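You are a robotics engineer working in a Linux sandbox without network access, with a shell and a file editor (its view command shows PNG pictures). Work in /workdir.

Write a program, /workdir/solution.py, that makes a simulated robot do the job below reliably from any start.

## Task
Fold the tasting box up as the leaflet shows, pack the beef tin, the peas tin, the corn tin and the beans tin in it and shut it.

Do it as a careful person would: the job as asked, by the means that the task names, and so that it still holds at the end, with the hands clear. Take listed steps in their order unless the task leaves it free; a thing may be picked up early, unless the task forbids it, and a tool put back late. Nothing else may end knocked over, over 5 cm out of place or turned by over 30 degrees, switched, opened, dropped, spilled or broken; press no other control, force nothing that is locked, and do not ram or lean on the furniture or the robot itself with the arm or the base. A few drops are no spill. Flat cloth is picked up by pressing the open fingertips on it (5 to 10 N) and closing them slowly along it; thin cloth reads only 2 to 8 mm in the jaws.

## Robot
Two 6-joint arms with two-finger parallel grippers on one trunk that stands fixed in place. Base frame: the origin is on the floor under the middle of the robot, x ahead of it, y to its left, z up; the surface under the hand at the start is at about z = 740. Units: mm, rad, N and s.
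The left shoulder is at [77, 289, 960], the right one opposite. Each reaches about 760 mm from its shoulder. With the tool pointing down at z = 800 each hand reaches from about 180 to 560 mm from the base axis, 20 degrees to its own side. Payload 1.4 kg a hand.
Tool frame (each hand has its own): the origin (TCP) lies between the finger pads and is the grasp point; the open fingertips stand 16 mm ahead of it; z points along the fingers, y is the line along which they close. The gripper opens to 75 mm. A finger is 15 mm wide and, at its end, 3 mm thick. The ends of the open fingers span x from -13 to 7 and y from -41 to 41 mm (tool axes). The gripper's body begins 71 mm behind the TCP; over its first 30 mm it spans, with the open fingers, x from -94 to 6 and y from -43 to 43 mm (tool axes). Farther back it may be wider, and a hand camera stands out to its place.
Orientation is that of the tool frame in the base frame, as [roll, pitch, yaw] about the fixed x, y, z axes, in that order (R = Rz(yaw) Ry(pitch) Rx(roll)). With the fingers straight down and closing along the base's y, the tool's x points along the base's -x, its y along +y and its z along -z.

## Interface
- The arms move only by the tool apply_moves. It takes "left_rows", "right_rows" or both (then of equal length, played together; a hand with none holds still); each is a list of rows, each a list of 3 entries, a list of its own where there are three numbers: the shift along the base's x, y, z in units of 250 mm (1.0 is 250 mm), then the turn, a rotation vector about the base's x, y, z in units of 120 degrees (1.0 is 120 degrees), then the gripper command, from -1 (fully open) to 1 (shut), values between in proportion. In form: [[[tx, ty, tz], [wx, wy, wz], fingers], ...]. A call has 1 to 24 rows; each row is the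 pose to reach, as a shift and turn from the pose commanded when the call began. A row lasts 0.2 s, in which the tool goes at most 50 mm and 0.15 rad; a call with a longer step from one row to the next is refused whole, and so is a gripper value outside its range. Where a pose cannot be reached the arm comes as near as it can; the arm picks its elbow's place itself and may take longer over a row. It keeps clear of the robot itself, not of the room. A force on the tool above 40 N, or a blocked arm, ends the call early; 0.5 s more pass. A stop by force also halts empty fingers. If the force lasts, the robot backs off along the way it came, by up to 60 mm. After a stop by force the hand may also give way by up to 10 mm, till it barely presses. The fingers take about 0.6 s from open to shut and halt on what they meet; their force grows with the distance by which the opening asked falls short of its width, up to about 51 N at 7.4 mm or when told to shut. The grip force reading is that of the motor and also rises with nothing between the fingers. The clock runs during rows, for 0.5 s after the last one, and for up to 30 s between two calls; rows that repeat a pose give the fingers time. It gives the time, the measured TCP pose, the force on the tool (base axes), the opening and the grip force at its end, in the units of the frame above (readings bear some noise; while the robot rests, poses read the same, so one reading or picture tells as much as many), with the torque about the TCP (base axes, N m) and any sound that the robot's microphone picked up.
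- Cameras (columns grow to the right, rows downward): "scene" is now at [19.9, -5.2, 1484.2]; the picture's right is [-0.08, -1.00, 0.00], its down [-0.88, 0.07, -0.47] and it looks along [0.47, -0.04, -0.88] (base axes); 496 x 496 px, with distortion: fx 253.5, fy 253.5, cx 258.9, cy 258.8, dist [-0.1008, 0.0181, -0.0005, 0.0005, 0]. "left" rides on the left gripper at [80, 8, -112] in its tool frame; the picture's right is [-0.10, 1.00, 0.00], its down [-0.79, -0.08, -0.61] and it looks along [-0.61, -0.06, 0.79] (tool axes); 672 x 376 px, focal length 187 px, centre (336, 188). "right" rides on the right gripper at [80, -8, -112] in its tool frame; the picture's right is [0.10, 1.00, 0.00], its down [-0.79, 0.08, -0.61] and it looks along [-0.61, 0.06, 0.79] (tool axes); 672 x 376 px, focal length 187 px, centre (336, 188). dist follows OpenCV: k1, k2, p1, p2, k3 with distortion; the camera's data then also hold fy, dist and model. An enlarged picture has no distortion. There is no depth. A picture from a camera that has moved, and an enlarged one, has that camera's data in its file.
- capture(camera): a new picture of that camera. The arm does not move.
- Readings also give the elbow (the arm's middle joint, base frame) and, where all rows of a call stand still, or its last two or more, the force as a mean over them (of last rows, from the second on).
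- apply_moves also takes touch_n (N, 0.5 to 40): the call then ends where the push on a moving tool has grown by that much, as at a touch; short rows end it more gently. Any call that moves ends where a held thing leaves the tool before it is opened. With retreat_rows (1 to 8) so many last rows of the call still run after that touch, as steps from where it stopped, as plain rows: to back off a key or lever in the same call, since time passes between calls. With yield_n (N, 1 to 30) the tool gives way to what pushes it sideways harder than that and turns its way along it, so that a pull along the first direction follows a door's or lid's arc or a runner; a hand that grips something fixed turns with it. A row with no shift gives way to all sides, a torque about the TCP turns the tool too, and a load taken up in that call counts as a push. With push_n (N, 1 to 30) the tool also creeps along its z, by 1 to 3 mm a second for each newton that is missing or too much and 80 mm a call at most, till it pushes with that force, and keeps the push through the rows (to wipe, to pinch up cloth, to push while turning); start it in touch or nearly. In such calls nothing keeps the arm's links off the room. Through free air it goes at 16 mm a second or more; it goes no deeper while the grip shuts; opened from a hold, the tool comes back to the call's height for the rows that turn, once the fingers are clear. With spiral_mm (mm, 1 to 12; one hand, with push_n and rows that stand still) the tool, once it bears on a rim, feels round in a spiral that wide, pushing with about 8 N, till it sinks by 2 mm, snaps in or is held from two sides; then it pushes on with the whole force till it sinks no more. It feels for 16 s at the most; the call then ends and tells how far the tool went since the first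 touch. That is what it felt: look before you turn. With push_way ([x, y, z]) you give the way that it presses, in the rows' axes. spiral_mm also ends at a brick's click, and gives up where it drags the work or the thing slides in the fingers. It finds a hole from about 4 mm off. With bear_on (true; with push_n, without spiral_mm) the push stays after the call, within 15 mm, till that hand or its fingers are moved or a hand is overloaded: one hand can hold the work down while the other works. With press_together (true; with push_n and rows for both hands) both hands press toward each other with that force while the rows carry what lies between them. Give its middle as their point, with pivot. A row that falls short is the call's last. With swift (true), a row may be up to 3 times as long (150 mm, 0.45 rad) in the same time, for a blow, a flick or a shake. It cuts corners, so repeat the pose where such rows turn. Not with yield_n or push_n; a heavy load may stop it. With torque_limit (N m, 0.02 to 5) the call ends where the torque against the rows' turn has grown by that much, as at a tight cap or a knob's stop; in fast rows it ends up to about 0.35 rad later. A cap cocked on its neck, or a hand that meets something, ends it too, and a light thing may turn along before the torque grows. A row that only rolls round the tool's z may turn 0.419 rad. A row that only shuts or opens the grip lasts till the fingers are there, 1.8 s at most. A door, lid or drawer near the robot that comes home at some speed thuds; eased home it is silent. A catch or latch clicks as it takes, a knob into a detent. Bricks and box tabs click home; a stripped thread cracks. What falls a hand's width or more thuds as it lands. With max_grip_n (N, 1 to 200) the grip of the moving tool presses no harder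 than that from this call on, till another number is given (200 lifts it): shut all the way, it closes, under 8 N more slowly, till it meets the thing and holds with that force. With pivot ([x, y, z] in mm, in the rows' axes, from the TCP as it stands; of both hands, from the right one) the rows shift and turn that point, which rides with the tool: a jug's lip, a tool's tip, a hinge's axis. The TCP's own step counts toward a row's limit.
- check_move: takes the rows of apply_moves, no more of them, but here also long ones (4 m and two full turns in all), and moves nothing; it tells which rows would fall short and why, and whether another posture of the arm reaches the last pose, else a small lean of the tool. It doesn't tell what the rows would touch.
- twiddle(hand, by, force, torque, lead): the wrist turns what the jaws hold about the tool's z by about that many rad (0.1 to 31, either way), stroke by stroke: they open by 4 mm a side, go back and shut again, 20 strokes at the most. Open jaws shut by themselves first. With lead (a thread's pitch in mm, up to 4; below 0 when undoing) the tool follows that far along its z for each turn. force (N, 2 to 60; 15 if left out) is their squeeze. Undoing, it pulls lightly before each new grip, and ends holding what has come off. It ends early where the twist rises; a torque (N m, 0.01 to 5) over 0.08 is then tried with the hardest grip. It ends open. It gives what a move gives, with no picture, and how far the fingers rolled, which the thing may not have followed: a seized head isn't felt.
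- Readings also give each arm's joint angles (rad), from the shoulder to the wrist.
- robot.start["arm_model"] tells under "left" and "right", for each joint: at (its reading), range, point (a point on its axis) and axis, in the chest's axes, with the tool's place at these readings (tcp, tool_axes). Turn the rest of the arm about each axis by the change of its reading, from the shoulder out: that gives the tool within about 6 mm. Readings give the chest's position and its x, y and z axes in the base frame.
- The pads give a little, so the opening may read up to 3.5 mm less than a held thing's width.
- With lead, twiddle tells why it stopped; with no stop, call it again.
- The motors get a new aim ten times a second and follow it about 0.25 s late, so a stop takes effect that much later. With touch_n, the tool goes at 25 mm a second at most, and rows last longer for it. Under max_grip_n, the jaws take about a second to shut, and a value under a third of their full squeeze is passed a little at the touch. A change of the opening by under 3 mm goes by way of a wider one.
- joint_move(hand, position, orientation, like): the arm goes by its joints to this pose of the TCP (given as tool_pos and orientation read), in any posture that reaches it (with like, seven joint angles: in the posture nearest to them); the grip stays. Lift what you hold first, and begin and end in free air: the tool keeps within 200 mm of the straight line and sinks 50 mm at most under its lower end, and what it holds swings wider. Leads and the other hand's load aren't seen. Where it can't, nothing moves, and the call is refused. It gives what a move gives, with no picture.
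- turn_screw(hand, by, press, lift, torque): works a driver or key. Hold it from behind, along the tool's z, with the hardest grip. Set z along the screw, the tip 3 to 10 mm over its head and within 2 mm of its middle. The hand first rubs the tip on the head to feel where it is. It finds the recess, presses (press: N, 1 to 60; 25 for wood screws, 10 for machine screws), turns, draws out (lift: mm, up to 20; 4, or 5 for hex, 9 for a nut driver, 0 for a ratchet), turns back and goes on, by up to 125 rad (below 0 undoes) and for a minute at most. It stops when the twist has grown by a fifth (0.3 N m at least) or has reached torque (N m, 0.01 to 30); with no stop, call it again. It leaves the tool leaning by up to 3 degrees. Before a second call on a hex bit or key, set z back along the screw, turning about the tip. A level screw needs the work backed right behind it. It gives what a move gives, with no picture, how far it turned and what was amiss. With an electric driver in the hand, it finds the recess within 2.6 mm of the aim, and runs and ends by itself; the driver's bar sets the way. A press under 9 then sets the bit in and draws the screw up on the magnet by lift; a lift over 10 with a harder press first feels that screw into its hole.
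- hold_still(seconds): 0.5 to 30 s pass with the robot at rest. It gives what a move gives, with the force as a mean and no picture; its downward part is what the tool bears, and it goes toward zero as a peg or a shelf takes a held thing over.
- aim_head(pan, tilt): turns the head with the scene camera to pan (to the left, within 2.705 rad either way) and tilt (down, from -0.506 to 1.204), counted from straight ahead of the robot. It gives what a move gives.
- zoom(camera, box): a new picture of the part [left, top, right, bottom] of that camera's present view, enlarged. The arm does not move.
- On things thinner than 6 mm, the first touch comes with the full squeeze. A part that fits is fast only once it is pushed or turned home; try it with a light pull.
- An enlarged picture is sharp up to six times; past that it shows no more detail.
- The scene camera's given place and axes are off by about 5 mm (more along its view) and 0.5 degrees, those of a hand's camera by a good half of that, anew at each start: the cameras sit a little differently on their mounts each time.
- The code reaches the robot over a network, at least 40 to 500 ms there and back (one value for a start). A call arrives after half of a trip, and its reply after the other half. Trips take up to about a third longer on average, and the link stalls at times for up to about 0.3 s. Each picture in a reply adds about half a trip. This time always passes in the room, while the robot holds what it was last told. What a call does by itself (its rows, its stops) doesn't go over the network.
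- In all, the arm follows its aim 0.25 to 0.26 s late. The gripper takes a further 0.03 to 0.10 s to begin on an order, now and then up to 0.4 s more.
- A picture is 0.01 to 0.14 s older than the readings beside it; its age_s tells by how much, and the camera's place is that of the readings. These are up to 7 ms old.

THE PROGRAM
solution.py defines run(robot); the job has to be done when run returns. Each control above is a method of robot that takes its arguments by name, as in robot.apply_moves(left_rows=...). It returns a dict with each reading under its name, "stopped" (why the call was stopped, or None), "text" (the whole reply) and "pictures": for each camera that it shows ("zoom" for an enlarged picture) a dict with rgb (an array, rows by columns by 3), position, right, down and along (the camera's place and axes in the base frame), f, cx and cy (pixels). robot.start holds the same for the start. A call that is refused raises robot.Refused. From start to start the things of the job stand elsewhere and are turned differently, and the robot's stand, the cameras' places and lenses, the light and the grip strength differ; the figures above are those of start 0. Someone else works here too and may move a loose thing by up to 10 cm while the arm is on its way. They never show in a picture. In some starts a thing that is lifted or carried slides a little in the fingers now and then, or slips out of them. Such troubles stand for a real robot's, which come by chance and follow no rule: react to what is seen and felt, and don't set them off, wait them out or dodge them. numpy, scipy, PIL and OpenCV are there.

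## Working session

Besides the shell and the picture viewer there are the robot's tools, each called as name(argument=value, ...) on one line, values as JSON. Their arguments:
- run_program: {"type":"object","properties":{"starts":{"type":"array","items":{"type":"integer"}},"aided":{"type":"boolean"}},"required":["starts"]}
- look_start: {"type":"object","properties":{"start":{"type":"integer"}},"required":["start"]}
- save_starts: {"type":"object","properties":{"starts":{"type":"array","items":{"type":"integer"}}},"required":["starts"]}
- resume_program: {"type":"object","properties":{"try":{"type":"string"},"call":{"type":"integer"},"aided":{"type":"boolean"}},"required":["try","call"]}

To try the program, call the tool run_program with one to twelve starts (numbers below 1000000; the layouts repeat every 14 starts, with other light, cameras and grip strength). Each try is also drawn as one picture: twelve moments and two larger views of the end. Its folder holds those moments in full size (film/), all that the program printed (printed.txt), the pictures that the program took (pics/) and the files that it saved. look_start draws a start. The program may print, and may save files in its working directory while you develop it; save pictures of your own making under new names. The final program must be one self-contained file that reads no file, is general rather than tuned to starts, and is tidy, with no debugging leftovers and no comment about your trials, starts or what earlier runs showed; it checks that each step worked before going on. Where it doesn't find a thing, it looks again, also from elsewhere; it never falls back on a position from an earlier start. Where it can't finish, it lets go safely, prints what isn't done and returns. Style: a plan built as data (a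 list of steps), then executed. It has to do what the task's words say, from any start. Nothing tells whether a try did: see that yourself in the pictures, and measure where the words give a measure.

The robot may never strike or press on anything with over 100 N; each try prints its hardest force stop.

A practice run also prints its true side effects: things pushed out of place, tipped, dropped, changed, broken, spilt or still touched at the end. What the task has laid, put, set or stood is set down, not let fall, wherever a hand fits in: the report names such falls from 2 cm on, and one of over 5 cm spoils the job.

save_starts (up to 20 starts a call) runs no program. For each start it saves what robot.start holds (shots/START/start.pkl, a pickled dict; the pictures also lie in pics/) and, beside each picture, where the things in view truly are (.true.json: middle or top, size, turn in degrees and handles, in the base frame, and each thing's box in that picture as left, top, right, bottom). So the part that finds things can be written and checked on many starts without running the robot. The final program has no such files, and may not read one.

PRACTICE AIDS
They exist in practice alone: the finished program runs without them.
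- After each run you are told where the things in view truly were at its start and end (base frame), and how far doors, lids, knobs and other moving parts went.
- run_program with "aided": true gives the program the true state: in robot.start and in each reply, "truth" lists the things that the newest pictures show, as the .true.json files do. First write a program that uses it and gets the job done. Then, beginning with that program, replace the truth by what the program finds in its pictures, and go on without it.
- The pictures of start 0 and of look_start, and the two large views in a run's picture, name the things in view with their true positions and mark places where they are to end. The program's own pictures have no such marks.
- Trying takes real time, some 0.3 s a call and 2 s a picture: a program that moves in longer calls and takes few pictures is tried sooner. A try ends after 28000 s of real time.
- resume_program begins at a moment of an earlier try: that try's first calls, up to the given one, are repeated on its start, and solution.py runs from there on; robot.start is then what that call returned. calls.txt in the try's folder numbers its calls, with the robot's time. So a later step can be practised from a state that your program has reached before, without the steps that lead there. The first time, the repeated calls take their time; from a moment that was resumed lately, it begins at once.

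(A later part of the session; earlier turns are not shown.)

```bash
cd /workdir; cat src/z_dev.py off.py lg.sh r4.py; ls runs/073_start14 runs/073_start14/film | head -40
```

```text
# ================================================================ DEV ONLY
import pickle, sys, time, traceback
from PIL import Image
LOG=open("log.txt","w"); T0=time.time(); DEV=dict(n=0,truth={},shots=[],last={},rec=[],job=None)
def log(*a): print(*a,file=LOG,flush=True)
I=lambda a:str(np.round(a).astype(int).tolist()).replace(" ","")
F1=lambda a:"["+",".join("%.1f"%x for x in a)+"]"
AB=lambda n:"LID" if n=="lid" else "TK" if n=="tuck" else "".join(w[0] for w in n.split()).upper()
def tname(n): return n.replace("tasting box ","").replace("lid wing","wing").replace("lid flap","tuck")
def tangles(): return {n:t["now"] for n,t in DEV["truth"].items() if "now" in t and n in PANELS}
def tpose():
    b=DEV["truth"].get("tasting box"); return None if b is None else np.array([*b["centre"][:2],(b["yaw"]+270)%360-180])
def caller():
    f=sys._getframe(2)
    while f.f_code.co_name in("call","_call","move","go","settle","approach","press","grip","lift","anchor","capture","zoom","<lambda>","in_reach","placed","<listcomp>","<genexpr>"): f=f.f_back
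    return "%s:%d"%(f.f_code.co_name[:10],f.f_lineno)
_call=Hands.call
def call(s,control,**kw):
    short=""
    if control=="apply_moves" and CHECK:
        DEV["n"]+=1; c=s.robot.check_move(**{k:v for k,v in kw.items() if k.endswith("_rows")})
        if "every row is in reach" not in c["text"]: short=" SHORT "+c["text"][:170].replace("\n"," ")
    DEV["n"]+=1
    t0=time.time()
    try: r=_call(s,control,**kw); DEV.setdefault("spent",{}); DEV["spent"][control]=DEV["spent"].get(control,0)+time.time()-t0
    except Hitch as e: log("[%d] %s REFUSED %s"%(DEV["n"],caller(),str(e)[:150])); raise
    for t in r.get("truth") or []: DEV["truth"][tname(t["name"])]=t
    if control=="apply_moves": DEV["pending"]=("[%d] %s"%(DEV["n"],caller()),[k[:-5] for k in kw if k.endswith("_rows")],short,r)
    return r
Hands.call=call
_lag=Hands.lag; _rebase=Hands.rebase
def flush(s):
    if not DEV.get("pending"): return
    o,hs,short,r=DEV.pop("pending"); job=DEV["job"]; box=getattr(job,"box",None) or Box(400,0,0)
    for h in hs: o+=" %s p%s e%s F%s o%.0f"%(h[0],I(box.local("right",s.actual(h).point)),I(box.axes.T@_lag(s,h)),I(box.axes.T@np.array(r[h+"_force"])),r[h+"_opening"])
    a=tangles(); o+=" |"+"".join(" %s=%.0f"%(AB(n),v) for n,v in a.items() if abs(v-DEV["last"].get(n,0))>1.5)
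    DEV["last"].update({n:v for n,v in a.items() if abs(v-DEV["last"].get(n,0))>1.5})
    p=tpose()
    if p is not None and np.abs(p-DEV["last"].get("pose",0)).max()>1.5: DEV["last"]["pose"]=p; o+=" box%s"%I(p)
    for n in TIN_COLOURS:
        if n in DEV["truth"]:
            c=np.array(DEV["truth"][n]["centre"])
            if np.abs(c-DEV["last"].setdefault(n,c)).max()>3: DEV["last"][n]=c; o+=" %s%s"%(n[:-4],I(c-(0,0,750)))
    log(o+(" STOP "+r["stopped"][:110] if r["stopped"] else "")+(" HEARD "+r["heard"] if r.get("heard") else "")+short)
def lag(s,h): flush(s); return _lag(s,h)
def rebase(s,h,gap=None): flush(s); return _rebase(s,h,gap)
Hands.lag=lag; Hands.rebase=rebase
def pack_picture(p,shot):
    return dict(jpg=cv2.imencode(".png",shot["rgb"])[1],shot={k:v for k,v in shot.items() if k!="rgb"},position=p.position,axes=p.axes,clear=np.packbits(p.clear>0),white=p.white_used,camera=p.camera)
_placed=Eyes.placed
def placed(s,camera,shot):
    p=_placed(s,camera,shot); p.shot=shot; p.white_used=s.whites[camera]; p.camera=camera; DEV["pic"]=p; return p
Eyes.placed=placed
def record(kind,pics,**kw):
    with open("rec.pkl","ab") as f: pickle.dump(dict(kind=kind,n=DEV["n"],pics=[pack_picture(p,p.shot) for p in pics],truth=dict(DEV["truth"]),**kw),f)
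_bp=Job.box_pictures
def box_pictures(s,*b): DEV["bp"]=_bp(s,*b); return DEV["bp"]
Job.box_pictures=box_pictures
_see=Job.see_box
def see_box(s,shape=None,views=()):
    DEV["job"]=s; before=s.box; t0=time.time(); fail=None
    try: _see(s,shape,views)
    except Hitch as e: fail=e
    b=s.box; a=tangles(); p=tpose(); record("box",DEV["bp"]+list(views),before=(before.pose,before.angles),shape=shape,after=(b.pose,b.angles),fail=bool(fail))
    log("[%d] SEE%s %s%s mis%.1f"%(DEV["n"]," FAILED" if fail else "",F1(b.pose),"" if p is None else " d"+F1(b.pose-p),misfit(DEV["bp"][0],b)),
        " ".join("%s=%.0f"%(AB(n),v)+("/%.0f"%a[n] if n in a else "") for n,v in b.angles.items() if n in (shape or {}) or abs(v-a.get(n,v))>4),"%.0fs"%(time.time()-t0))
    if TRUE_ANGLES and a:
        s.box=fit_box(DEV["bp"],Box(*(p+DEV.get("gauge",0) if fail else b.pose),{**b.angles,**a}),{})[0]; DEV["gauge"]=s.box.pose-p; return s.box
    if fail: raise fail
    return b
Job.see_box=see_box
_tin_in=Job.tin_in
def tin_in(s,picture,name):
    t=_tin_in(s,picture,name); record("tin",[picture],name=name,found=None if t is None else tuple(t)); g=DEV["truth"].get(name)
    yaw=lambda t:np.degrees(np.arctan2(t.axes[1,0],t.axes[0,0]))
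    if t is not None or picture.camera!="scene": log("[%d] TIN %s %s"%(DEV["n"],name[:-4],picture.camera),"none" if t is None else I([*t.centre[:2],yaw(t)])+(" d"+F1([*(t.centre-g["centre"]),(yaw(t)-g["yaw"]+90)%180-90]) if g else ""))
    if t is None and TRUE_TINS and g and picture.camera!="scene": t=Tin(np.array(g["centre"])+np.r_[DEV.get("gauge",np.zeros(3))[:2],0],yawed(g["yaw"]))
    return t
Job.tin_in=tin_in
_tih=tin_in_hand
def tin_in_hand(job,hand,name):
    try: t=_tih(job,hand,name); log("   seat",F1(t.centre),"pitch %.1f"%np.degrees(np.arcsin(t.axes[2,0]))); return t
    finally: record("held",[DEV["pic"]],name=name,tool=tuple(job.hands.actual(hand)))
_cal=Eyes.calibrate
def calibrate(s,box,head_view,views):
    t0=time.time(); record("cal",[head_view]+[p for _,p in views],views=[(h,p.fixing,p.joints,tuple(p.read)) for h,p in views],box=box.pose,model=s.hands.robot.start["arm_model"],chest=s.hands.robot.start["chest position"])
    b,used=_cal(s,box,head_view,views); p=tpose()
    log("CAL used",used,"blank d",None if p is None else F1(b.pose-p),*["%s off%s t%s s%.1f"%(h[0],F1(np.degrees(a.offsets)),I(a.shift),100*a.stretch[0]) for h,a in s.hands.arms.items()],"%.0fs"%(time.time()-t0))
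    if TIPS:
        for h in HANDS:
            s.hands.approach(h,Box(330,0,0).way(h,(150,0,150),pointing(),OUTWARD,75)); q=s.placed(h,s.hands.call("zoom",camera=h,box=[260,130,412,215])["pictures"]["zoom"]); record("tips",[q],hand=h,tool=tuple(s.hands.actual(h))); s.hands.park()
    return b,used
Eyes.calibrate=calibrate
def stored_bearings(job):
    m=DEV["model"]; c=(CALS or {}).get(str([round(x,2) for x in m["left"]["at"]+m["right"]["at"]]))
    if c is None: return take_bearings(job)
    for k,a in job.hands.arms.items(): a.adopt(np.concatenate(c["arms"][k])); job.hands.rebase(k); job.hands.anchor(k)
    job.eyes.head_turn,job.eyes.head_shift=map(np.array,c["head"]); job.eyes.overview=job.eyes.capture("scene"); job.notes["views used"]=15; job.tolerance=2; job.see_box()
PLAN[0]=PLAN[0]._replace(act=stored_bearings)
_perform=perform
def perform(job,step):
    DEV["job"]=job; log("=== %s (call %d, %.0f s real, %.0f s robot)"%(step.name,DEV["n"],time.time()-T0,job.hands.reply["time"]))
    with open("state.pkl","ab") as f: pickle.dump(dict(step=step.name,n=DEV["n"],arms={h:(a.offsets,a.shift,a.stretch,a.mount) for h,a in job.hands.arms.items()},model=DEV["model"],whites=job.eyes.whites,head=(job.eyes.head_turn,job.eyes.head_shift),edge=job.edge,box=(job.box.pose,job.box.angles),tins={n:tuple(t) for n,t in job.tins.items()},notes=job.notes,locked=job.locked),f)
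    ok=_perform(job,step._replace(tries=min(step.tries,TRIES)))
    if STOP_AFTER and STOP_AFTER in step.name: log("stopped for practice"); return False
    return ok
_print=print
def print(*a,**k):
    if "file" not in k: log("!!",*a)
    _print(*a,**k)
_run=run
def run(robot):
    global PLAN
    try:
        if RESUME:
            st=RESUME; A=np.array; robot.start["arm_model"]=DEV["model"]=st["model"]; DEV["n"]=st["n"]; job=Job.__new__(Job); job.hands=h=Hands(robot); job.eyes=e=Eyes.__new__(Eyes)
            for k,a in h.arms.items(): a.adopt(np.concatenate(st["arms"][k])); h.rebase(k,min(75,h.reply[k+"_opening"])); h.anchor(k)
            e.hands=h; e.whites={k:np.float32(v) for k,v in st["whites"].items()}; e.head_turn,e.head_shift=map(A,st["head"]); e.overview=e.capture("scene")
            job.edge=st["edge"]; job.tolerance=2; job.box=Box(*st["box"][0],st["box"][1]); job.tins={n:Tin(*map(A,t)) for n,t in st["tins"].items()}; job.notes=st["notes"]; job.locked=st.get("locked",{})
            for step in PLAN[[s.name for s in PLAN].index(st["step"]):]:
                if not perform(job,step): break
        else: DEV["model"]=robot.start["arm_model"]; _run(robot)
    except Exception: log(traceback.format_exc()); raise
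    log("spent",{k:round(v) for k,v in DEV["spent"].items()},"cpu %.0f"%time.process_time())
    log("END call %d, %.0f s real"%(DEV["n"],time.time()-T0),{AB(n):round(v) for n,v in tangles().items()})
# offline helpers
import pickle,glob,numpy as np,cv2
src=''.join(open(f).read() for f in sorted(glob.glob('/workdir/src/[a-y]_*.py')))
exec(src,globals())
np.set_printoptions(precision=1,suppress=True,linewidth=170)
def recs(path,kinds=None):
    out=[]
    with open(path,'rb') as f:
        while True:
            try: r=pickle.load(f)
            except EOFError: break
            if kinds is None or r['kind'] in kinds: out.append(r)
    return out
def pic(d):
    p=Picture({**d['shot'],'rgb':cv2.imdecode(d['jpg'],1)}); p.colours-=d['white']; p.position,p.axes=d['position'],d['axes']
    p.clear=np.unpackbits(d['clear'])[:p.brightness.size].reshape(p.brightness.shape).astype(np.float32); p.camera=d['camera']; p.shot=d['shot']; return p
def tpose(r):
    b=r['truth']['tasting box']; return np.array([*b['centre'][:2],(b['yaw']+270)%360-180])
def tangles(r): return {n:t['now'] for n,t in r['truth'].items() if 'now' in t and n in PANELS}
def overlay(p,b,colour=(0,0,255)):
    im=np.ascontiguousarray(p.shot_rgb if hasattr(p,'shot_rgb') else np.clip(p.rgb,0,255).astype(np.uint8))
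    card,_=draw_box(p,b); cs,_=cv2.findContours(np.uint8(card>127),cv2.RETR_LIST,cv2.CHAIN_APPROX_NONE)
    im[p.clear==0]//=2; cv2.drawContours(im,cs,-1,colour,1); return im
def show(ims,path='pics/m.png'):
    from PIL import Image
    h=max(i.shape[0] for i in ims); Image.fromarray(np.hstack([np.pad(i if i.ndim==3 else np.dstack([i]*3),((0,h-i.shape[0]),(0,4),(0,0))) for i in ims])).save(path)
#!/bin/bash
# lg.sh run_start from-pattern [lines]  : compact log view
grep -v "take_beari\|park:\|withdraw" /workdir/runs/$1/log.txt | grep -A${3:-40} -m1 -- "$2" | sed 's/ |$//' | cut -c1-${4:-150}
from off import *
import sys
def states(run):
    out=[]
    with open(f'runs/{run}/state.pkl','rb') as f:
        while True:
            try: out.append(pickle.load(f))
            except EOFError: return out
def arms_of(run):
    st=states(run)[-1]; ch=np.array([0,0,960.]); a={h:Arm(st['model'][h],ch) for h in HANDS}
    for h in HANDS: a[h].adopt(np.concatenate(st['arms'][h]))
    return a
if __name__=='__main__':
  np.set_printoptions(precision=2)
  for run,x in (('071_start1',349),('071_start2',353),('071_start11',351)):
    a=arms_of(run)['right']; box=Box(x,0,0); print(run,a.limits)
    for p,lean,tilt in (((10,267,105),30,12),((10,232,111),30,12),((10,190,160),22,12),((10,267,105),22,22),((30,250,105),30,30)):
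        w=box.way('right',p,pointing(lean,tilt),OUTWARD,75,finger=(0,1,0)); r,j=a.reachable(w); z=box.axes.T@r.axes[:,2]
        print(p,lean,tilt,'->',j,'lean%.0f tilt%.0f'%(np.degrees(np.arcsin(-z[0])),np.degrees(np.arctan2(z[1],-z[2]))))
runs/073_start14:
calls.txt
film
film.png
log.txt
pics
printed.txt
rec.pkl
solution.py
state.pkl

runs/073_start14/film:
00_0s.png
01_46s.png
02_99s.png
03_172s.png
04_268s.png
05_414s.png
06_643s.png
07_791s.png
08_976s.png
09_1199s.png
10_1479s.png
11_1665s.png
```

```bash
cd /workdir; ./lg.sh 073_start14 "=== shut" 130 170
```

```text
=== shut the lid (call 1142, 2089 s real, 1462 s robot)
=== fold the tuck flap (call 1142, 2089 s real, 1462 s robot)
[1144] shut_lid:1511 r p[45,246,155] e[2,-3,1] F[1,0,1] o0
[1146] shut_lid:1512 r p[7,269,98] e[-3,-1,2] F[0,0,0] o0
[1148] shut_lid:1512 r p[11,269,94] e[-2,-1,0] F[0,1,2] o0
[1150] shut_lid:1513 r p[13,240,100] e[3,-2,-7] F[-1,1,-1] o0 | TK=76 box[318,-7,-2] beef[356,28,3] peas[294,34,3] corn[358,-45,3] beans[294,-43,3]
[1152] shut_lid:1516 r p[6,185,156] e[-4,4,-1] F[-2,3,-1] o0 | RBE=86 LBE=86 BW=45 LID=1 TK=71
[1154] shut_lid:1516 r p[6,140,181] e[-4,3,1] F[-2,4,1] o0 | BW=58 LID=3 TK=74
[1156] shut_lid:1516 r p[7,101,195] e[-3,6,2] F[-1,4,2] o15 | RBE=88 LBE=88 BW=66 LID=5 TK=87
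[1158] shut_lid:1516 r p[11,56,190] e[1,-1,-2] F[-2,3,1] o30 | BW=32 LID=-0 TK=67
[1160] shut_lid:1516 r p[11,25,179] e[1,-1,-2] F[-2,4,1] o40
[1161] SEE [324.0,-3.2,-1.7] d[6.0,3.8,0.3] mis0.6 BW=7/32 LID=39/-0 LBE=94/88 RBE=94/88 RW=99/92 8s
!! shut the lid: the lid has slipped off the finger
[1166] side_view:857 r p[180,-23,72] e[0,-3,2] F[1,0,1] o0
[1171] SEE [323.8,-2.8,-1.8] d[5.8,4.2,0.2] mis1.2 BW=36/32 LID=-7/-0 TK=81/67 LBE=94/88 RBE=94/88 RW=99/92 18s
=== fold the tuck flap (call 1171, 2163 s real, 1509 s robot)
[1173] shut_lid:1511 r p[47,233,176] e[4,-2,-1] F[-1,2,1] o0
[1175] shut_lid:1512 r p[12,251,119] e[2,-4,0] F[4,-6,0] o0
[1177] shut_lid:1512 r p[7,260,122] e[-1,1,2] F[3,-7,-2] o0
[1179] shut_lid:1512 r p[12,253,113] e[1,-3,-5] F[-3,6,0] o0
[1181] shut_lid:1513 r p[11,229,122] e[1,1,-2] F[-3,7,1] o0 | BW=35 TK=74
[1183] shut_lid:1516 r p[6,180,160] e[-4,7,1] F[-2,5,0] o0 | BW=50 LID=2
[1185] shut_lid:1516 r p[7,135,181] e[-3,6,3] F[-2,5,1] o0 | BW=62 LID=5 TK=77
[1187] shut_lid:1516 r p[7,94,192] e[-3,6,3] F[-2,4,2] o14 | BW=74 LID=7 TK=88
[1189] shut_lid:1516 r p[8,59,189] e[-2,3,0] F[-3,3,2] o30 | BW=85 LID=10 TK=97
[1191] shut_lid:1516 r p[8,28,177] e[-2,2,0] F[0,1,4] o40 | RBE=90 LBE=90 BW=90 LID=18 TK=102
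[1192] SEE [323.2,-3.0,-1.4] d[5.2,4.0,0.6] mis0.2 BW=89/90 LID=21/18 TK=81/102 RW=99/92 8s
[1194] shut_lid:1516 r p[8,-5,155] e[-2,-1,-1] F[-2,2,2] o40 | LID=30 TK=100
[1196] shut_lid:1516 r p[9,-27,129] e[-1,0,2] F[-1,0,3] o40 | LID=43
[1198] shut_lid:1516 r p[10,-42,101] e[0,-2,0] F[0,0,3] o40 | LID=59 TK=94
[1199] SEE [323.5,-3.2,-1.6] d[5.5,3.8,0.4] mis0.9 BW=96/90 LID=54/59 TK=81/94 RW=99/92 6s
[1201] shut_lid:1522 l p[1,91,13] e[1,-1,-1] F[-3,-2,2] o0
[1203] shut_lid:1523 l p[1,90,9] e[1,4,-1] F[1,4,0] o0
[1205] shut_lid:1523 l p[1,89,10] e[2,7,-1] F[2,6,-2] o0
[1207] shut_lid:1523 l p[0,87,11] e[2,7,0] F[2,6,-2] o0 | TK=96
[1209] shut_lid:1524 l p[2,94,0] e[4,14,-12] F[-2,2,7] o0
[1210] SEE [322.2,-3.0,-0.9] d[5.2,3.0,0.1] mis0.6 BW=96/90 LID=54/59 TK=81/96 RW=99/92 3s
[1212] shut_lid:1531 r p[7,-50,95] e[1,0,0] F[0,1,1] o40 | LID=63 TK=83
[1214] shut_lid:1531 r p[8,-48,88] e[2,-2,0] F[0,-1,2] o40 | LID=66 TK=86
[1216] shut_lid:1531 r p[8,-44,88] e[2,-2,-1] F[3,-3,1] o40 | TK=93
[1218] shut_lid:1531 r p[8,-42,82] e[2,-7,-1] F[3,-5,2] o40 | LID=68 TK=101
[1220] shut_lid:1531 r p[8,-36,83] e[2,-6,-2] F[3,-5,1] o40 | TK=113
[1222] shut_lid:1531 r p[8,-39,82] e[2,-6,-2] F[0,-1,2] o40 | TK=109
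[1224] shut_lid:1531 r p[8,-42,69] e[2,-7,-1] F[0,-2,4] o40 | LID=75 TK=106
[1226] shut_lid:1531 r p[8,-41,68] e[2,-8,-2] F[2,-7,3] o40
[1228] shut_lid:1531 r p[8,-44,59] e[2,-8,-2] F[1,-2,3] o40 | LID=82 TK=104
[1230] shut_lid:1537 r p[7,-45,57] e[0,-4,-2] F[-2,1,0] o40
[1232] shut_lid:1540 l p[-54,109,74] e[2,-12,-16] F[1,4,1] o0 | BW=87 LID=86 TK=97
[1241] SEE FAILED [322.2,-3.0,-0.9] d[4.2,3.0,0.1] mis16.0 BW=96/87 LID=54/86 TK=81/91 LBE=94/89 RBE=94/89 RW=99/92 88s
!! shut the lid: the box is not seen in the shape it should have
[1248] side_view:857 r p[184,-20,71] e[4,0,1] F[0,-1,2] o0
[1253] SEE [323.8,-2.5,-0.5] d[5.8,3.5,0.5] mis0.2 BW=90/86 LID=93/83 TK=88/92 LBE=94/89 RBE=94/89 RW=99/92 14s
!! The box is folded, packed and shut.
spent {'apply_moves': 1402, 'joint_move': 67, 'aim_head': 3, 'capture': 104, 'zoom': 134, 'check_move': 2} cpu 223
END call 1253, 2421 s real {'RS': 89, 'RBE': 89, 'RFE': 90, 'RW': 92, 'LFE': 90, 'IW': 90, 'WT': 89, 'FW': 89, 'LS': 89, 'LBE': 89, 'BW': 86, 'LW': 95, 'LID': 83, 'TK': 9
```

```bash
cd /workdir; ./lg.sh 073_start18 "=== shut" 70 170
```

```text
=== shut the lid (call 1136, 1917 s real, 1237 s robot)
=== fold the tuck flap (call 1136, 1917 s real, 1237 s robot)
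[1138] shut_lid:1511 r p[44,246,149] e[2,-3,-4] F[-3,5,1] o0
[1140] shut_lid:1512 r p[11,269,95] e[1,-1,0] F[3,-8,0] o0
[1142] shut_lid:1513 r p[10,244,105] e[0,1,-3] F[-2,6,-1] o0 | BW=31 LID=1 TK=73
[1144] shut_lid:1516 r p[8,185,159] e[-2,3,-1] F[-1,3,0] o0 | RBE=86 LBE=86 BW=48 TK=71
[1146] shut_lid:1516 r p[8,141,182] e[-2,3,0] F[-3,3,2] o0 | BW=61 LID=4
[1148] shut_lid:1516 r p[8,98,194] e[-2,3,0] F[-2,3,1] o15 | RBE=88 LBE=88 BW=71 LID=6 TK=85
[1150] shut_lid:1516 r p[8,58,194] e[-2,2,-1] F[-2,3,1] o30 | BW=84 LID=8 TK=87
[1152] shut_lid:1516 r p[9,28,184] e[-1,2,1] F[-2,3,2] o40 | RBE=90 LBE=90 BW=90 LID=13 TK=91
[1153] SEE [335.0,-12.2,1.3] d[-3.0,5.8,0.3] mis0.4 BW=86/90 LID=20/12 TK=67/91 RBE=95/90 RW=99/92 8s
[1155] shut_lid:1516 r p[9,-5,162] e[-1,0,0] F[0,2,2] o40 | LID=26 TK=94 corn[380,-51,3]
[1157] shut_lid:1516 r p[10,-31,133] e[0,-1,0] F[-1,2,1] o40 | LID=43 TK=90
[1159] shut_lid:1516 r p[10,-45,107] e[0,-2,1] F[1,0,4] o40 | LID=57 TK=85
[1160] SEE [335.2,-12.8,1.2] d[-2.8,5.2,0.2] mis0.2 BW=94/90 LID=56/57 TK=67/85 RBE=95/90 RW=99/92 12s
[1162] shut_lid:1522 l p[2,89,15] e[2,-3,1] F[-4,-4,1] o0
[1164] shut_lid:1523 l p[2,88,10] e[2,2,0] F[3,3,0] o0
[1166] shut_lid:1523 l p[1,89,10] e[3,5,0] F[4,5,0] o0
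[1168] shut_lid:1523 l p[2,89,10] e[5,7,0] F[3,5,0] o0
[1170] shut_lid:1524 l p[4,95,-1] e[6,13,-11] F[-1,2,11] o0
[1171] SEE [335.0,-12.8,1.3] d[-3.0,5.2,0.3] mis0.1 TK=67/86 RBE=95/90 RW=99/92 2s
[1173] shut_lid:1531 r p[8,-52,95] e[2,-2,1] F[1,-1,2] o40 | LID=64 TK=79
[1175] shut_lid:1531 r p[10,-47,87] e[4,-5,-2] F[1,-2,2] o40 | LID=68 TK=86
[1177] shut_lid:1531 r p[8,-43,89] e[2,-4,-2] F[3,-3,1] o40 | LID=66 TK=96
[1179] shut_lid:1531 r p[9,-43,81] e[3,-8,-2] F[0,-3,3] o40 | LID=70
[1181] shut_lid:1531 r p[9,-36,83] e[3,-9,-3] F[3,-6,1] o40 | TK=112
[1183] shut_lid:1531 r p[8,-39,82] e[2,-8,-3] F[1,-2,4] o40 | TK=107
[1185] shut_lid:1531 r p[9,-43,67] e[3,-10,-4] F[1,-3,5] o40 | LID=78 TK=104
[1187] shut_lid:1531 r p[9,-40,68] e[3,-12,-5] F[2,-6,2] o40 | TK=110
[1189] shut_lid:1531 r p[9,-42,61] e[3,-11,-3] F[1,-3,3] o40 | LID=81 TK=108
[1191] shut_lid:1531 r p[9,-42,60] e[3,-9,-2] F[2,-3,4] o40
[1193] shut_lid:1537 r p[8,-43,58] e[0,-4,-3] F[-2,1,0] o40 | LID=83
[1195] shut_lid:1540 l p[-59,113,75] e[-2,-7,-14] F[1,3,0] o0 | LID=86 TK=101
[1199] SEE [336.8,-13.0,1.4] d[-3.2,5.0,-0.6] mis1.6 LID=82/86 TK=67/98 RBE=95/90 RW=99/92 4s
[1201] shut_lid:1544 r p[6,-39,64] e[-4,8,4] F[1,-1,1] o40 | LID=84 TK=92 box[347,-16,1] beef[385,21,3] peas[319,21,3] corn[389,-50,3] beans[323,-53,3]
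[1203] shut_lid:1544 r p[7,-40,65] e[-3,7,2] F[1,-1,1] o40
[1205] shut_lid:1544 r p[8,-40,66] e[-2,7,1] F[2,-2,2] o40 | LID=87
[1207] shut_lid:1544 r p[9,-39,67] e[-1,3,0] F[2,-3,1] o40 | LID=89 TK=90
[1209] shut_lid:1544 r p[11,-41,63] e[1,-1,1] F[2,-4,2] o40 | LID=91 TK=88
[1211] shut_lid:1546 r p[10,-41,60] e[0,0,2] F[0,0,2] o40
[1213] shut_lid:1546 r p[10,-41,57] e[0,-1,3] F[-1,0,3] o40 | LID=94 TK=86
[1215] shut_lid:1546 r p[10,-41,55] e[0,-1,3] F[0,0,5] o40
[1217] shut_lid:1549 r p[9,-40,73] e[-1,1,-3] F[-1,1,-2] o40
[1224] side_view:857 r p[182,-22,72] e[2,-2,2] F[-1,-1,1] o0 | BW=88
[1229] SEE [344.8,-10.2,1.2] d[-2.2,5.8,0.2] mis0.7 BW=94/88 LID=86/95 TK=70/84 RBE=95/89 RW=99/92 11s
!! The box is folded, packed and shut.
spent {'apply_moves': 1335, 'joint_move': 56, 'aim_head': 1, 'capture': 89, 'zoom': 106, 'check_move': 3} cpu 152
END call 1229, 2092 s real {'RS': 90, 'RBE': 89, 'RFE': 90, 'RW': 92, 'LFE': 90, 'IW': 90, 'WT': 89, 'FW': 89, 'LS': 90, 'LBE': 89, 'BW': 88, 'LW': 95, 'LID': 95, 'TK': 8
```

```bash
cd /workdir; ./lg.sh 073_start17 "=== shut" 100 170
```

```text
=== shut the lid (call 1179, 1806 s real, 1202 s robot)
=== fold the tuck flap (call 1179, 1806 s real, 1202 s robot)
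[1181] shut_lid:1511 r p[44,249,144] e[1,-2,-5] F[-3,7,1] o0
[1183] shut_lid:1512 r p[10,268,90] e[0,-4,0] F[3,-6,-1] o0
[1185] shut_lid:1512 r p[8,276,94] e[-2,0,3] F[3,-7,0] o0
[1187] shut_lid:1512 r p[12,269,84] e[0,-3,-5] F[-3,7,0] o0 | TK=66
[1189] shut_lid:1513 r p[11,246,99] e[1,1,-3] F[-2,6,0] o0 | BW=33 TK=75 box[334,-6,1]
[1191] shut_lid:1516 r p[8,185,157] e[-2,3,-1] F[-2,5,0] o0 | LBE=86 BW=48 LID=2 RBE=86 TK=69
[1193] shut_lid:1516 r p[8,140,181] e[-2,2,1] F[-3,4,0] o0 | BW=61 LID=4
[1195] shut_lid:1516 r p[9,98,194] e[-1,3,0] F[-2,3,1] o15 | LBE=88 BW=68 LID=6 RBE=88 TK=86
[1197] shut_lid:1516 r p[9,56,192] e[-1,0,-1] F[-2,3,1] o30 | BW=29 LID=-1 TK=65
[1199] shut_lid:1516 r p[11,24,181] e[1,-1,-1] F[-3,3,0] o40
[1200] SEE [327.0,-3.0,1.1] d[-7.0,3.0,0.1] mis0.7 BW=7/29 LID=32/-1 5s
!! shut the lid: the lid has slipped off the finger
[1205] side_view:857 r p[182,-23,72] e[2,-3,1] F[0,0,1] o0
[1210] SEE [325.8,-2.5,1.1] d[-8.2,3.5,0.1] mis0.6 BW=25/29 LID=6/-1 TK=65/65 17s
=== fold the tuck flap (call 1210, 1870 s real, 1242 s robot)
[1212] shut_lid:1511 r p[45,241,156] e[2,-3,-7] F[-1,6,1] o0
[1214] shut_lid:1512 r p[10,261,105] e[0,-3,0] F[4,-5,-1] o0
[1216] shut_lid:1512 r p[7,269,108] e[-3,2,3] F[2,-4,1] o0
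[1218] shut_lid:1512 r p[12,261,98] e[-1,-2,-4] F[-3,7,0] o0
[1220] shut_lid:1513 r p[11,238,111] e[1,1,-4] F[-3,6,1] o0 | BW=33 TK=73
[1222] shut_lid:1516 r p[7,190,153] e[-3,4,-1] F[-1,3,-1] o0 | BW=46 LID=2
[1224] shut_lid:1516 r p[8,147,178] e[-2,5,0] F[-2,5,1] o0 | BW=60 LID=3
[1226] shut_lid:1516 r p[9,104,192] e[-1,4,0] F[-2,4,2] o15 | BW=69 LID=6 TK=85
[1228] shut_lid:1516 r p[10,60,193] e[0,2,0] F[-3,3,2] o30 | BW=83 LID=9
[1230] shut_lid:1516 r p[9,28,181] e[-1,2,0] F[-1,1,1] o40 | LBE=90 BW=90 LID=13 RBE=90 TK=91
[1231] SEE [326.8,-3.0,1.1] d[-7.2,3.0,0.1] mis0.3 BW=89/90 LID=16/13 TK=65/91 4s
[1233] shut_lid:1516 r p[8,0,164] e[-2,5,4] F[-1,1,6] o40 | LID=16 TK=107
[1235] shut_lid:1516 r p[11,-32,130] e[1,-2,-2] F[-1,3,0] o40 | BW=38
[1237] shut_lid:1516 r p[11,-44,105] e[1,-1,1] F[1,0,2] o40
[1238] SEE [325.8,-3.0,1.1] d[-8.2,3.0,0.1] mis0.2 BW=34/38 LID=16/16 TK=65/107 3s
!! shut the lid: the lid has slipped off the finger
[1243] side_view:857 r p[182,-22,72] e[2,-2,2] F[0,0,1] o0 | LID=1
[1248] SEE [326.0,-2.8,1.2] d[-8.0,3.2,0.2] mis0.8 BW=37/38 LID=1/1 TK=72/107 14s
=== fold the tuck flap (call 1248, 1951 s real, 1298 s robot)
[1250] shut_lid:1511 r p[45,223,188] e[2,-1,-5] F[-2,3,1] o0 | TK=64
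[1252] shut_lid:1512 r p[11,243,133] e[1,-2,-2] F[3,-7,0] o0
[1254] shut_lid:1512 r p[9,248,137] e[-1,1,0] F[3,-6,-1] o0
[1256] shut_lid:1512 r p[10,244,132] e[0,0,-3] F[-2,5,1] o0
[1258] shut_lid:1513 r p[12,216,137] e[2,0,-4] F[-2,6,-1] o0 | BW=40 TK=66
[1260] shut_lid:1516 r p[7,186,158] e[-3,5,0] F[-3,5,0] o0 | BW=47 TK=69
[1262] shut_lid:1516 r p[9,141,181] e[-1,4,0] F[-2,4,1] o0 | BW=60 LID=4 TK=72
[1264] shut_lid:1516 r p[8,99,194] e[-2,3,1] F[-3,4,2] o15 | BW=69 LID=7 TK=84
[1266] shut_lid:1516 r p[8,57,192] e[-2,1,-1] F[-2,2,3] o30 | BW=83 LID=8 TK=88
[1268] shut_lid:1516 r p[9,27,182] e[-1,1,0] F[-2,3,1] o40 | BW=90 LID=12 TK=90
[1269] SEE [327.0,-2.8,1.2] d[-7.0,3.2,0.2] mis0.3 BW=87/90 LID=18/12 TK=72/90 3s
[1271] shut_lid:1516 r p[8,2,167] e[-2,7,6] F[-1,1,7] o40 | LID=20 TK=66
[1273] shut_lid:1516 r p[2,-19,141] e[-8,10,10] F[1,-2,12] o40 | LID=59 TK=64
[1275] shut_lid:1516 r p[-7,-14,132] e[-17,27,27] F[5,-7,22] o41 | box[341,-1,1] beef[383,34,3] peas[321,37,3] corn[382,-40,3] beans[316,-41,3]
!! shut the lid: a hand did not get where it was sent
[1282] side_view:857 r p[182,-21,71] e[2,-1,1] F[0,-1,2] o0 | BW=44 LID=28
[1289] SEE [394.0,-48.8,-4.7] d[50.0,-0.8,-0.7] mis1.2 BW=93/44 LID=-5/28 TK=94/64 44s
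!! Not done: shut the lid
spent {'apply_moves': 1277, 'joint_move': 59, 'aim_head': 1, 'capture': 88, 'zoom': 105, 'check_move': 2} cpu 205
END call 1289, 2057 s real {'LFE': 90, 'LS': 89, 'LBE': 90, 'IW': 92, 'WT': 87, 'FW': 89, 'RFE': 90, 'RS': 89, 'BW': 44, 'LW': 96, 'LID': 28, 'RBE': 91, 'RW': 89, 'TK': 6
```

```bash
cd /workdir; ./lg.sh 073_start22 "=== shut" 70 170
```

```text
=== shut the lid (call 1156, 1998 s real, 1391 s robot)
=== fold the tuck flap (call 1156, 1998 s real, 1391 s robot)
[1158] shut_lid:1511 r p[48,240,158] e[5,-4,-5] F[-2,6,1] o0
[1160] shut_lid:1512 r p[11,262,107] e[1,-3,2] F[2,-6,-1] o0
[1162] shut_lid:1512 r p[9,268,107] e[0,0,3] F[3,-7,-1] o0
[1164] shut_lid:1512 r p[11,262,97] e[1,-3,-4] F[-3,7,1] o0
[1166] shut_lid:1513 r p[12,237,111] e[2,0,-2] F[-2,6,0] o0 | BW=30 TK=75
[1168] shut_lid:1516 r p[7,186,157] e[-3,5,1] F[-2,6,0] o0 | RBE=86 LBE=86 BW=46 LID=2 TK=73
[1170] shut_lid:1516 r p[9,141,179] e[-1,4,0] F[-3,5,1] o0 | BW=60 LID=4 TK=78
[1172] shut_lid:1516 r p[8,99,192] e[-2,3,0] F[-2,4,2] o15 | RBE=88 LBE=88 BW=69 LID=6 TK=88
[1174] shut_lid:1516 r p[9,58,192] e[-1,1,0] F[-2,2,2] o30 | BW=81 LID=8 TK=91
[1176] shut_lid:1516 r p[9,27,180] e[-1,1,0] F[-1,3,2] o40 | RBE=90 LBE=90 BW=90 LID=11 TK=95
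[1177] SEE [332.5,-12.2,1.0] d[0.5,5.8,0.0] mis0.4 BW=82/90 LID=21/11 TK=69/95 LBE=95/90 RW=96/91 5s
[1179] shut_lid:1516 r p[9,3,166] e[-1,8,7] F[2,-3,7] o40 | BW=89 LID=22 TK=68
[1181] shut_lid:1516 r p[3,-19,140] e[-7,10,11] F[1,-3,13] o40 | LID=59
[1183] shut_lid:1516 r p[-7,-14,130] e[-17,29,27] F[6,-8,25] o40 | LW=104 box[343,-11,1] beef[383,23,3] peas[318,24,3] corn[382,-47,3] beans[317,-49,3]
!! shut the lid: a hand did not get where it was sent
[1190] side_view:857 r p[182,-21,71] e[2,-1,1] F[0,0,1] o0 | BW=42 LID=28
[1197] SEE [394.0,-16.0,2.7] d[51.0,10.0,-1.3] mis1.6 BW=83/42 LID=4/28 TK=96/66 LBE=95/90 RW=96/91 40s
=== fold the tuck flap (call 1197, 2103 s real, 1442 s robot)
[1198] TIN peas scene [318,15,94] d[-0.5,5.8,-3.0,0.5]
[1198] TIN beans scene [319,-57,94] d[-0.8,7.0,-3.0,-0.5]
[1201] move_tin_a:1026 r p[38,-78,63] e[0,-2,3] F[0,0,1] o0 | LBE=92
[1202] TIN beans right [318,-56,94] d[-1.5,7.5,-3.0,-1.0]
[1204] slide:945 r p[37,-79,34] e[0,-2,2] F[1,0,2] o0
[1206] slide:945 r p[38,-79,33] e[1,-3,3] F[2,-3,1] o0
[1208] slide:946 r p[36,-78,22] e[0,-2,3] F[0,0,1] o0
[1210] slide:947 r p[36,-77,20] e[0,-1,1] F[0,-1,5] o0
[1212] slide:954 r p[212,-78,18] e[-8,-3,-2] F[-3,1,5] o0 | box[343,-178,12] beef[376,-135,3] peas[312,-147,3] corn[388,-204,3] beans[327,-234,3]
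[1214] slide:954 r p[220,-75,18] e[-6,-3,-2] F[-2,-2,6] o0
[1216] slide:960 r p[220,-72,72] e[-1,3,-8] F[0,0,-2] o0
[1220] TIN beans scene [326,-227,102] d[-1.2,8.2,-3.0,0.5]
[1223] move_tin_a:1026 l p[-34,-76,62] e[1,-1,2] F[0,0,2] o0
[1224] TIN peas left [317,-163,102] d[4.0,-15.0,-3.0,-1.0]
!! shut the lid: the peas tin has been moved
[1231] side_view:857 r p[182,-22,72] e[2,-2,2] F[0,1,1] o0
[1241] SEE FAILED [394.0,-16.0,2.7] d[51.0,163.0,-9.3] mis7.1 BW=83/42 LID=4/28 TK=96/66 RW=96/91 180s
!! shut the lid: the box is not seen in the shape it should have
=== fold the tuck flap (call 1241, 2341 s real, 1514 s robot)
[1242] TIN peas scene [312,-141,103] d[-1.2,6.8,-3.0,0.0]
[1242] TIN beans scene [326,-227,101] d[-1.2,8.0,-3.0,0.0]
[1245] move_tin_a:1026 r p[208,-80,63] e[0,-2,3] F[0,0,2] o0
[1246] TIN beans right [324,-228,100] d[-3.0,7.5,-3.0,-1.0]
[1248] slide:945 r p[207,-80,35] e[-1,0,3] F[0,0,2] o0
[1250] slide:945 r p[207,-80,32] e[-1,0,3] F[0,0,2] o0
[1252] slide:946 r p[208,-81,20] e[-1,-1,2] F[0,-1,2] o0
[1254] slide:947 r p[208,-81,18] e[-1,-1,0] F[0,-1,6] o0
[1256] slide:954 r p[228,-69,18] e[-3,-3,0] F[-1,-2,6] o0 | box[346,-184,14] beef[377,-141,3] peas[314,-154,3] corn[392,-209,3] beans[331,-241,3]
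[1258] slide:960 r p[228,-62,72] e[-1,7,-6] F[0,1,-1] o0
[1262] TIN peas scene [314,-146,104] d[-0.5,7.5,-3.0,0.0]
[1262] TIN beans scene [330,-233,104] d[-1.5,8.2,-3.0,-0.5]
[1265] move_tin_a:1026 r p[212,-76,60] e[-1,-1,0] F[1,-1,2] o0
[1266] TIN beans right [328,-234,103] d[-2.8,7.0,-3.0,-1.0]
[1268] slide:945 r p[213,-76,32] e[-1,-1,0] F[0,0,2] o0
[1270] slide:946 r p[213,-77,23] e[-1,-1,2] F[0,-1,1] o0
[1272] slide:947 r p[214,-77,18] e[-1,-1,-3] F[0,1,7] o0
[1274] slide:954 r p[235,-68,18] e[-5,-2,0] F[-1,-3,4] o0 | box[350,-197,15] beef[381,-153,3] peas[318,-167,3] corn[397,-221,3] beans[337,-255,3]
[1276] slide:954 r p[238,-67,18] e[-7,-3,0] F[-1,0,6] o0
[1278] slide:960 r p[239,-60,72] e[0,6,-6] F[1,0,-1] o0
[1282] TIN peas scene [318,-161,106] d[-0.5,7.2,-3.0,0.0]
[1282] TIN beans scene [336,-246,106] d[-1.0,8.5,-3.0,0.5]
[1285] move_tin_a:1026 r p[229,-71,61] e[1,-2,1] F[0,0,1] o0
[1286] TIN beans right [334,-247,106] d[-3.0,7.8,-3.0,1.0]
[1288] slide:945 r p[229,-71,34] e[1,0,2] F[1,0,1] o0
[1290] slide:945 r p[228,-71,32] e[0,-1,1] F[0,-3,0] o0
[1292] slide:946 r p[228,-72,21] e[0,-2,1] F[0,-1,2] o0
[1294] slide:947 r p[228,-71,18] e[0,-1,-2] F[0,-1,5] o0
[1296] slide:954 r p[248,-59,18] e[-4,-3,0] F[-1,-3,7] o0 | box[357,-210,18] beef[385,-164,3] peas[323,-181,3] corn[405,-231,3] beans[346,-268,3]
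[1298] slide:960 r p[249,-53,73] e[0,6,-5] F[0,1,-1] o0
[1302] TIN peas scene [322,-174,108] d[-0.8,7.0,-3.0,0.5]
[1302] TIN beans scene [345,-259,108] d[-1.0,9.0,-3.0,0.0]
```

```bash
cd /workdir; ./lg.sh 073_start23 "=== shut" 60 170
```

```text
=== shut the lid (call 1359, 2260 s real, 1558 s robot)
=== fold the tuck flap (call 1359, 2260 s real, 1558 s robot)
[1361] shut_lid:1511 r p[45,247,156] e[2,0,0] F[2,-4,0] o0
[1363] shut_lid:1512 r p[10,268,98] e[0,-1,1] F[3,-7,0] o0
[1365] shut_lid:1513 r p[8,245,110] e[-2,4,-2] F[-3,7,0] o0 | BW=34 TK=68
[1367] shut_lid:1516 r p[7,186,159] e[-3,3,-1] F[-2,5,1] o0 | LBE=86 BW=48 RBE=86 LID=1
[1369] shut_lid:1516 r p[9,141,182] e[-1,3,-1] F[-4,5,1] o0 | BW=62 LID=3 TK=71
[1371] shut_lid:1516 r p[9,98,195] e[-1,2,-1] F[-3,4,2] o15 | LBE=88 BW=72 RBE=88 LID=5 TK=81
[1373] shut_lid:1516 r p[9,59,196] e[-1,2,-1] F[-3,4,1] o29 | BW=84 LID=7
[1375] shut_lid:1516 r p[10,27,184] e[0,1,-1] F[-2,3,2] o40 | LBE=90 BW=90 RBE=90 LID=13 TK=84
[1376] SEE [359.2,-6.2,-1.3] d[1.2,-4.2,-0.3] mis0.3 BW=92/90 LID=10/13 TK=62/84 7s
[1378] shut_lid:1516 r p[9,-4,166] e[-1,2,2] F[-3,3,1] o40 | TK=92
[1380] shut_lid:1516 r p[9,-31,134] e[-1,-1,0] F[-2,0,3] o40 | LID=32 TK=116
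[1382] shut_lid:1516 r p[11,-46,108] e[1,-2,0] F[1,1,3] o40 | BW=40
[1383] SEE [361.0,-6.2,-1.2] d[3.0,-4.2,-0.2] mis0.3 BW=21/40 LID=37/32 TK=62/116 12s
!! shut the lid: the lid has slipped off the finger
[1388] side_view:857 r p[182,-21,72] e[2,-1,2] F[2,-2,2] o0 | LID=10
[1393] SEE [359.0,-6.0,-1.5] d[1.0,-4.0,-0.5] mis0.4 BW=30/40 LID=22/10 TK=56/116 15s
=== fold the tuck flap (call 1393, 2340 s real, 1613 s robot)
[1395] shut_lid:1511 r p[45,199,215] e[3,-3,1] F[-1,2,2] o0 | TK=65
[1397] shut_lid:1512 r p[11,219,156] e[1,-4,0] F[3,-6,-1] o0
[1399] shut_lid:1512 r p[8,225,157] e[-2,-1,2] F[4,-7,-2] o0
[1401] shut_lid:1512 r p[11,222,153] e[0,-2,-1] F[-3,4,1] o0
[1403] shut_lid:1513 r p[11,191,155] e[1,-2,-3] F[-2,6,0] o0
[1405] shut_lid:1516 r p[7,160,172] e[-3,5,0] F[-3,5,2] o0 | BW=51 LID=13
[1407] shut_lid:1516 r p[8,117,190] e[-2,3,0] F[-3,4,1] o14 | BW=62 LID=17 TK=74
[1409] shut_lid:1516 r p[10,72,193] e[0,0,-1] F[-3,4,2] o30 | BW=76 LID=20 TK=71
[1411] shut_lid:1516 r p[11,28,184] e[1,0,-2] F[-3,2,2] o40 | BW=88 LID=22
[1412] SEE [328.0,-5.5,-0.9] d[-30.0,-3.5,0.1] mis0.3 BW=63/88 LID=41/22 TK=56/71 6s
[1414] shut_lid:1516 r p[11,-6,164] e[1,0,0] F[-2,2,1] o40 | LID=24
[1416] shut_lid:1516 r p[12,-32,133] e[2,-1,-2] F[-2,2,0] o40 | BW=41
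[1418] shut_lid:1516 r p[11,-47,108] e[1,-1,1] F[1,0,1] o40
[1419] SEE [360.8,-6.0,-1.3] d[2.8,-4.0,-0.3] mis0.1 BW=29/41 LID=30/24 TK=56/70 8s
!! shut the lid: the lid has slipped off the finger
[1424] side_view:857 r p[181,-21,69] e[1,-1,-1] F[0,0,2] o0 | LID=10
[1429] SEE [359.0,-5.8,-1.3] d[1.0,-3.8,-0.3] mis0.8 BW=34/41 LID=18/10 TK=63/70 20s
=== fold the tuck flap (call 1429, 2435 s real, 1680 s robot)
[1431] shut_lid:1511 r p[45,197,217] e[2,-3,-1] F[-1,1,2] o0 | TK=65
[1433] shut_lid:1512 r p[10,219,160] e[0,-2,1] F[3,-6,-1] o0
[1435] shut_lid:1512 r p[9,221,160] e[0,-2,2] F[3,-3,0] o0
[1437] shut_lid:1513 r p[10,190,157] e[0,-1,-2] F[-2,7,0] o0
[1439] shut_lid:1516 r p[6,154,175] e[-4,4,1] F[-3,4,2] o0 | BW=51 LID=14
[1441] shut_lid:1516 r p[8,114,190] e[-2,4,0] F[-3,5,1] o15 | BW=63 LID=17 TK=74 peas[334,32,3]
[1443] shut_lid:1516 r p[9,69,193] e[-1,1,-1] F[-2,4,1] o30 | BW=76 LID=20 TK=73 corn[393,-39,3]
[1445] shut_lid:1516 r p[10,26,183] e[0,0,-1] F[-2,4,1] o40 | BW=89
[1446] SEE [360.2,-5.8,-0.9] d[2.2,-3.8,0.1] mis0.3 BW=90/89 LID=20/22 TK=63/72 6s
[1448] shut_lid:1516 r p[10,-5,162] e[0,0,-1] F[-3,3,2] o40 | LID=33 TK=76
[1450] shut_lid:1516 r p[11,-31,132] e[1,-1,-1] F[-3,2,0] o40 | LID=47
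[1452] shut_lid:1516 r p[11,-45,106] e[1,-2,0] F[0,0,3] o40 | LID=57
[1453] SEE [359.0,-6.2,-1.3] d[1.0,-4.2,-0.3] mis0.2 BW=90/90 LID=58/57 TK=63/76 7s
[1455] shut_lid:1522 l p[0,91,13] e[0,-1,-1] F[-3,-5,2] o0
[1457] shut_lid:1523 l p[2,93,10] e[2,7,0] F[2,6,1] o0
[1459] shut_lid:1523 l p[1,91,11] e[2,10,0] F[3,7,-1] o0 | TK=80 box[356,-2,0] beans[328,-42,3]
[1461] shut_lid:1523 l p[0,87,10] e[2,10,1] F[1,6,0] o0 | TK=84 box[353,-1,0] beef[392,34,3] peas[329,33,3] corn[389,-37,3]
[1463] shut_lid:1524 l p[2,93,1] e[4,16,-9] F[-2,2,8] o0
[1469] SEE FAILED [359.0,-6.2,-1.3] d[6.0,-5.2,-1.3] mis16.0 TK=63/84 45s
!! shut the lid: the box is not seen in the shape it should have
[1477] side_view:857 r p[182,-20,71] e[2,0,1] F[0,0,2] o0 | BW=47 LID=31 TK=65
[1487] SEE FAILED [359.0,-6.2,-1.3] d[24.0,-8.2,-15.3] mis7.5 BW=90/47 LID=58/31 TK=63/65 124s
!! shut the lid: the box is not seen in the shape it should have
!! Not done: shut the lid
```

```bash
cd /workdir; ls runs | tail -40 | tr '\n' ' '; for r in 072_start0 072_start1 ; do [ -d runs/$r ] && sed -n '/^def shut_lid/,/hands.go(helper, \[backstop/p' runs/$r/solution.py; done | head -60
```

```text
068_start1 068_start10 068_start2 068_start3 069_start0 069_start1 069_start10 069_start3 069_start4 069_start5 069_start8 069_start9 070_start0 070_start10 070_start2 071_start0 071_start1 071_start11 071_start12 071_start13 071_start2 071_start3 071_start4 071_start6 071_start7 071_start8 071_start9 072_start0 073_start14 073_start15 073_start17 073_start18 073_start19 073_start20 073_start21 073_start22 073_start23 073_start24 073_start26 073_start27 def shut_lid(job):
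    """Draw the lid over by a fingertip on the tuck flap, push the flap in behind the front wall
    while the other hand keeps the box from sliding, and press the lid home."""
    hands, hand, helper = job.hands, "right", "left"
    wall, lid, tuck = job.box["back wall"], job.box["lid"], job.box["tuck"]

    def on_tuck(slope, fold, finger=-1, gap=40, radius=20, off=3, u=10, lean=22, tilt=20):
        upright = min(90, max(wall, slope - lid))
        v, w = on_lid(upright, slope - upright, 136)
        way = slope + fold
        point = u, v + radius * cos(way) + off * sin(way), w + radius * sin(way) - off * cos(way)
        return job.box.way(hand, point, pointing(lean, tilt), OUTWARD, gap, finger=(0, finger, 0))

    def backstop(u, v, w):
        return job.box.way(helper, (u, v, w), pointing(20, 5), OUTWARD)

    def on_top(tilt, v, w):
        return job.box.way(hand, (10, v, w), pointing(22, tilt), OUTWARD, 40, finger=(0, 1, 0))

    start = wall + lid
    behind = on_tuck(start, tuck, 1, STROKE, 12, 34, lean=30, tilt=12)
    hands.approach(hand, behind.backed(70), clearance=230)
    sag = hands.settle(hand, behind) * (0, 0, 1)
    hands.go(hand, on_tuck(start + 4, tuck, 1, STROKE, 14, 6, lean=30, tilt=12).moved(sag), step=10, rest=1)
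    for slope, finger, gap, tilt in ((50, 1, STROKE, 12), (65, 1, STROKE, 14), (80, 1, STROKE, 17), (95, 1, 70, 20),
                                     (110, 1, 60, 20), (125, 1, 40, 20), (140, 1, 0, 20), (152, -1, 40, 20)):
        if slope > start + 8:
            hands.go(hand, on_tuck(slope, tuck + 10, finger, gap, tilt=tilt).moved(sag), step=10, rest=1)
        if slope > start + 8 and slope in (80, 110, 152):
            seen = job.see_box({"back wall": min(90, slope - 10), "lid": max(10, slope - 90)})
            if seen["back wall"] + seen["lid"] < slope - 22:
                raise Hitch("the lid has slipped off the finger")

    hands.go(helper, [backstop(150, 92, 110).opened(0), backstop(40, 92, 40), backstop(0, 92, 14)], rest=1)
```

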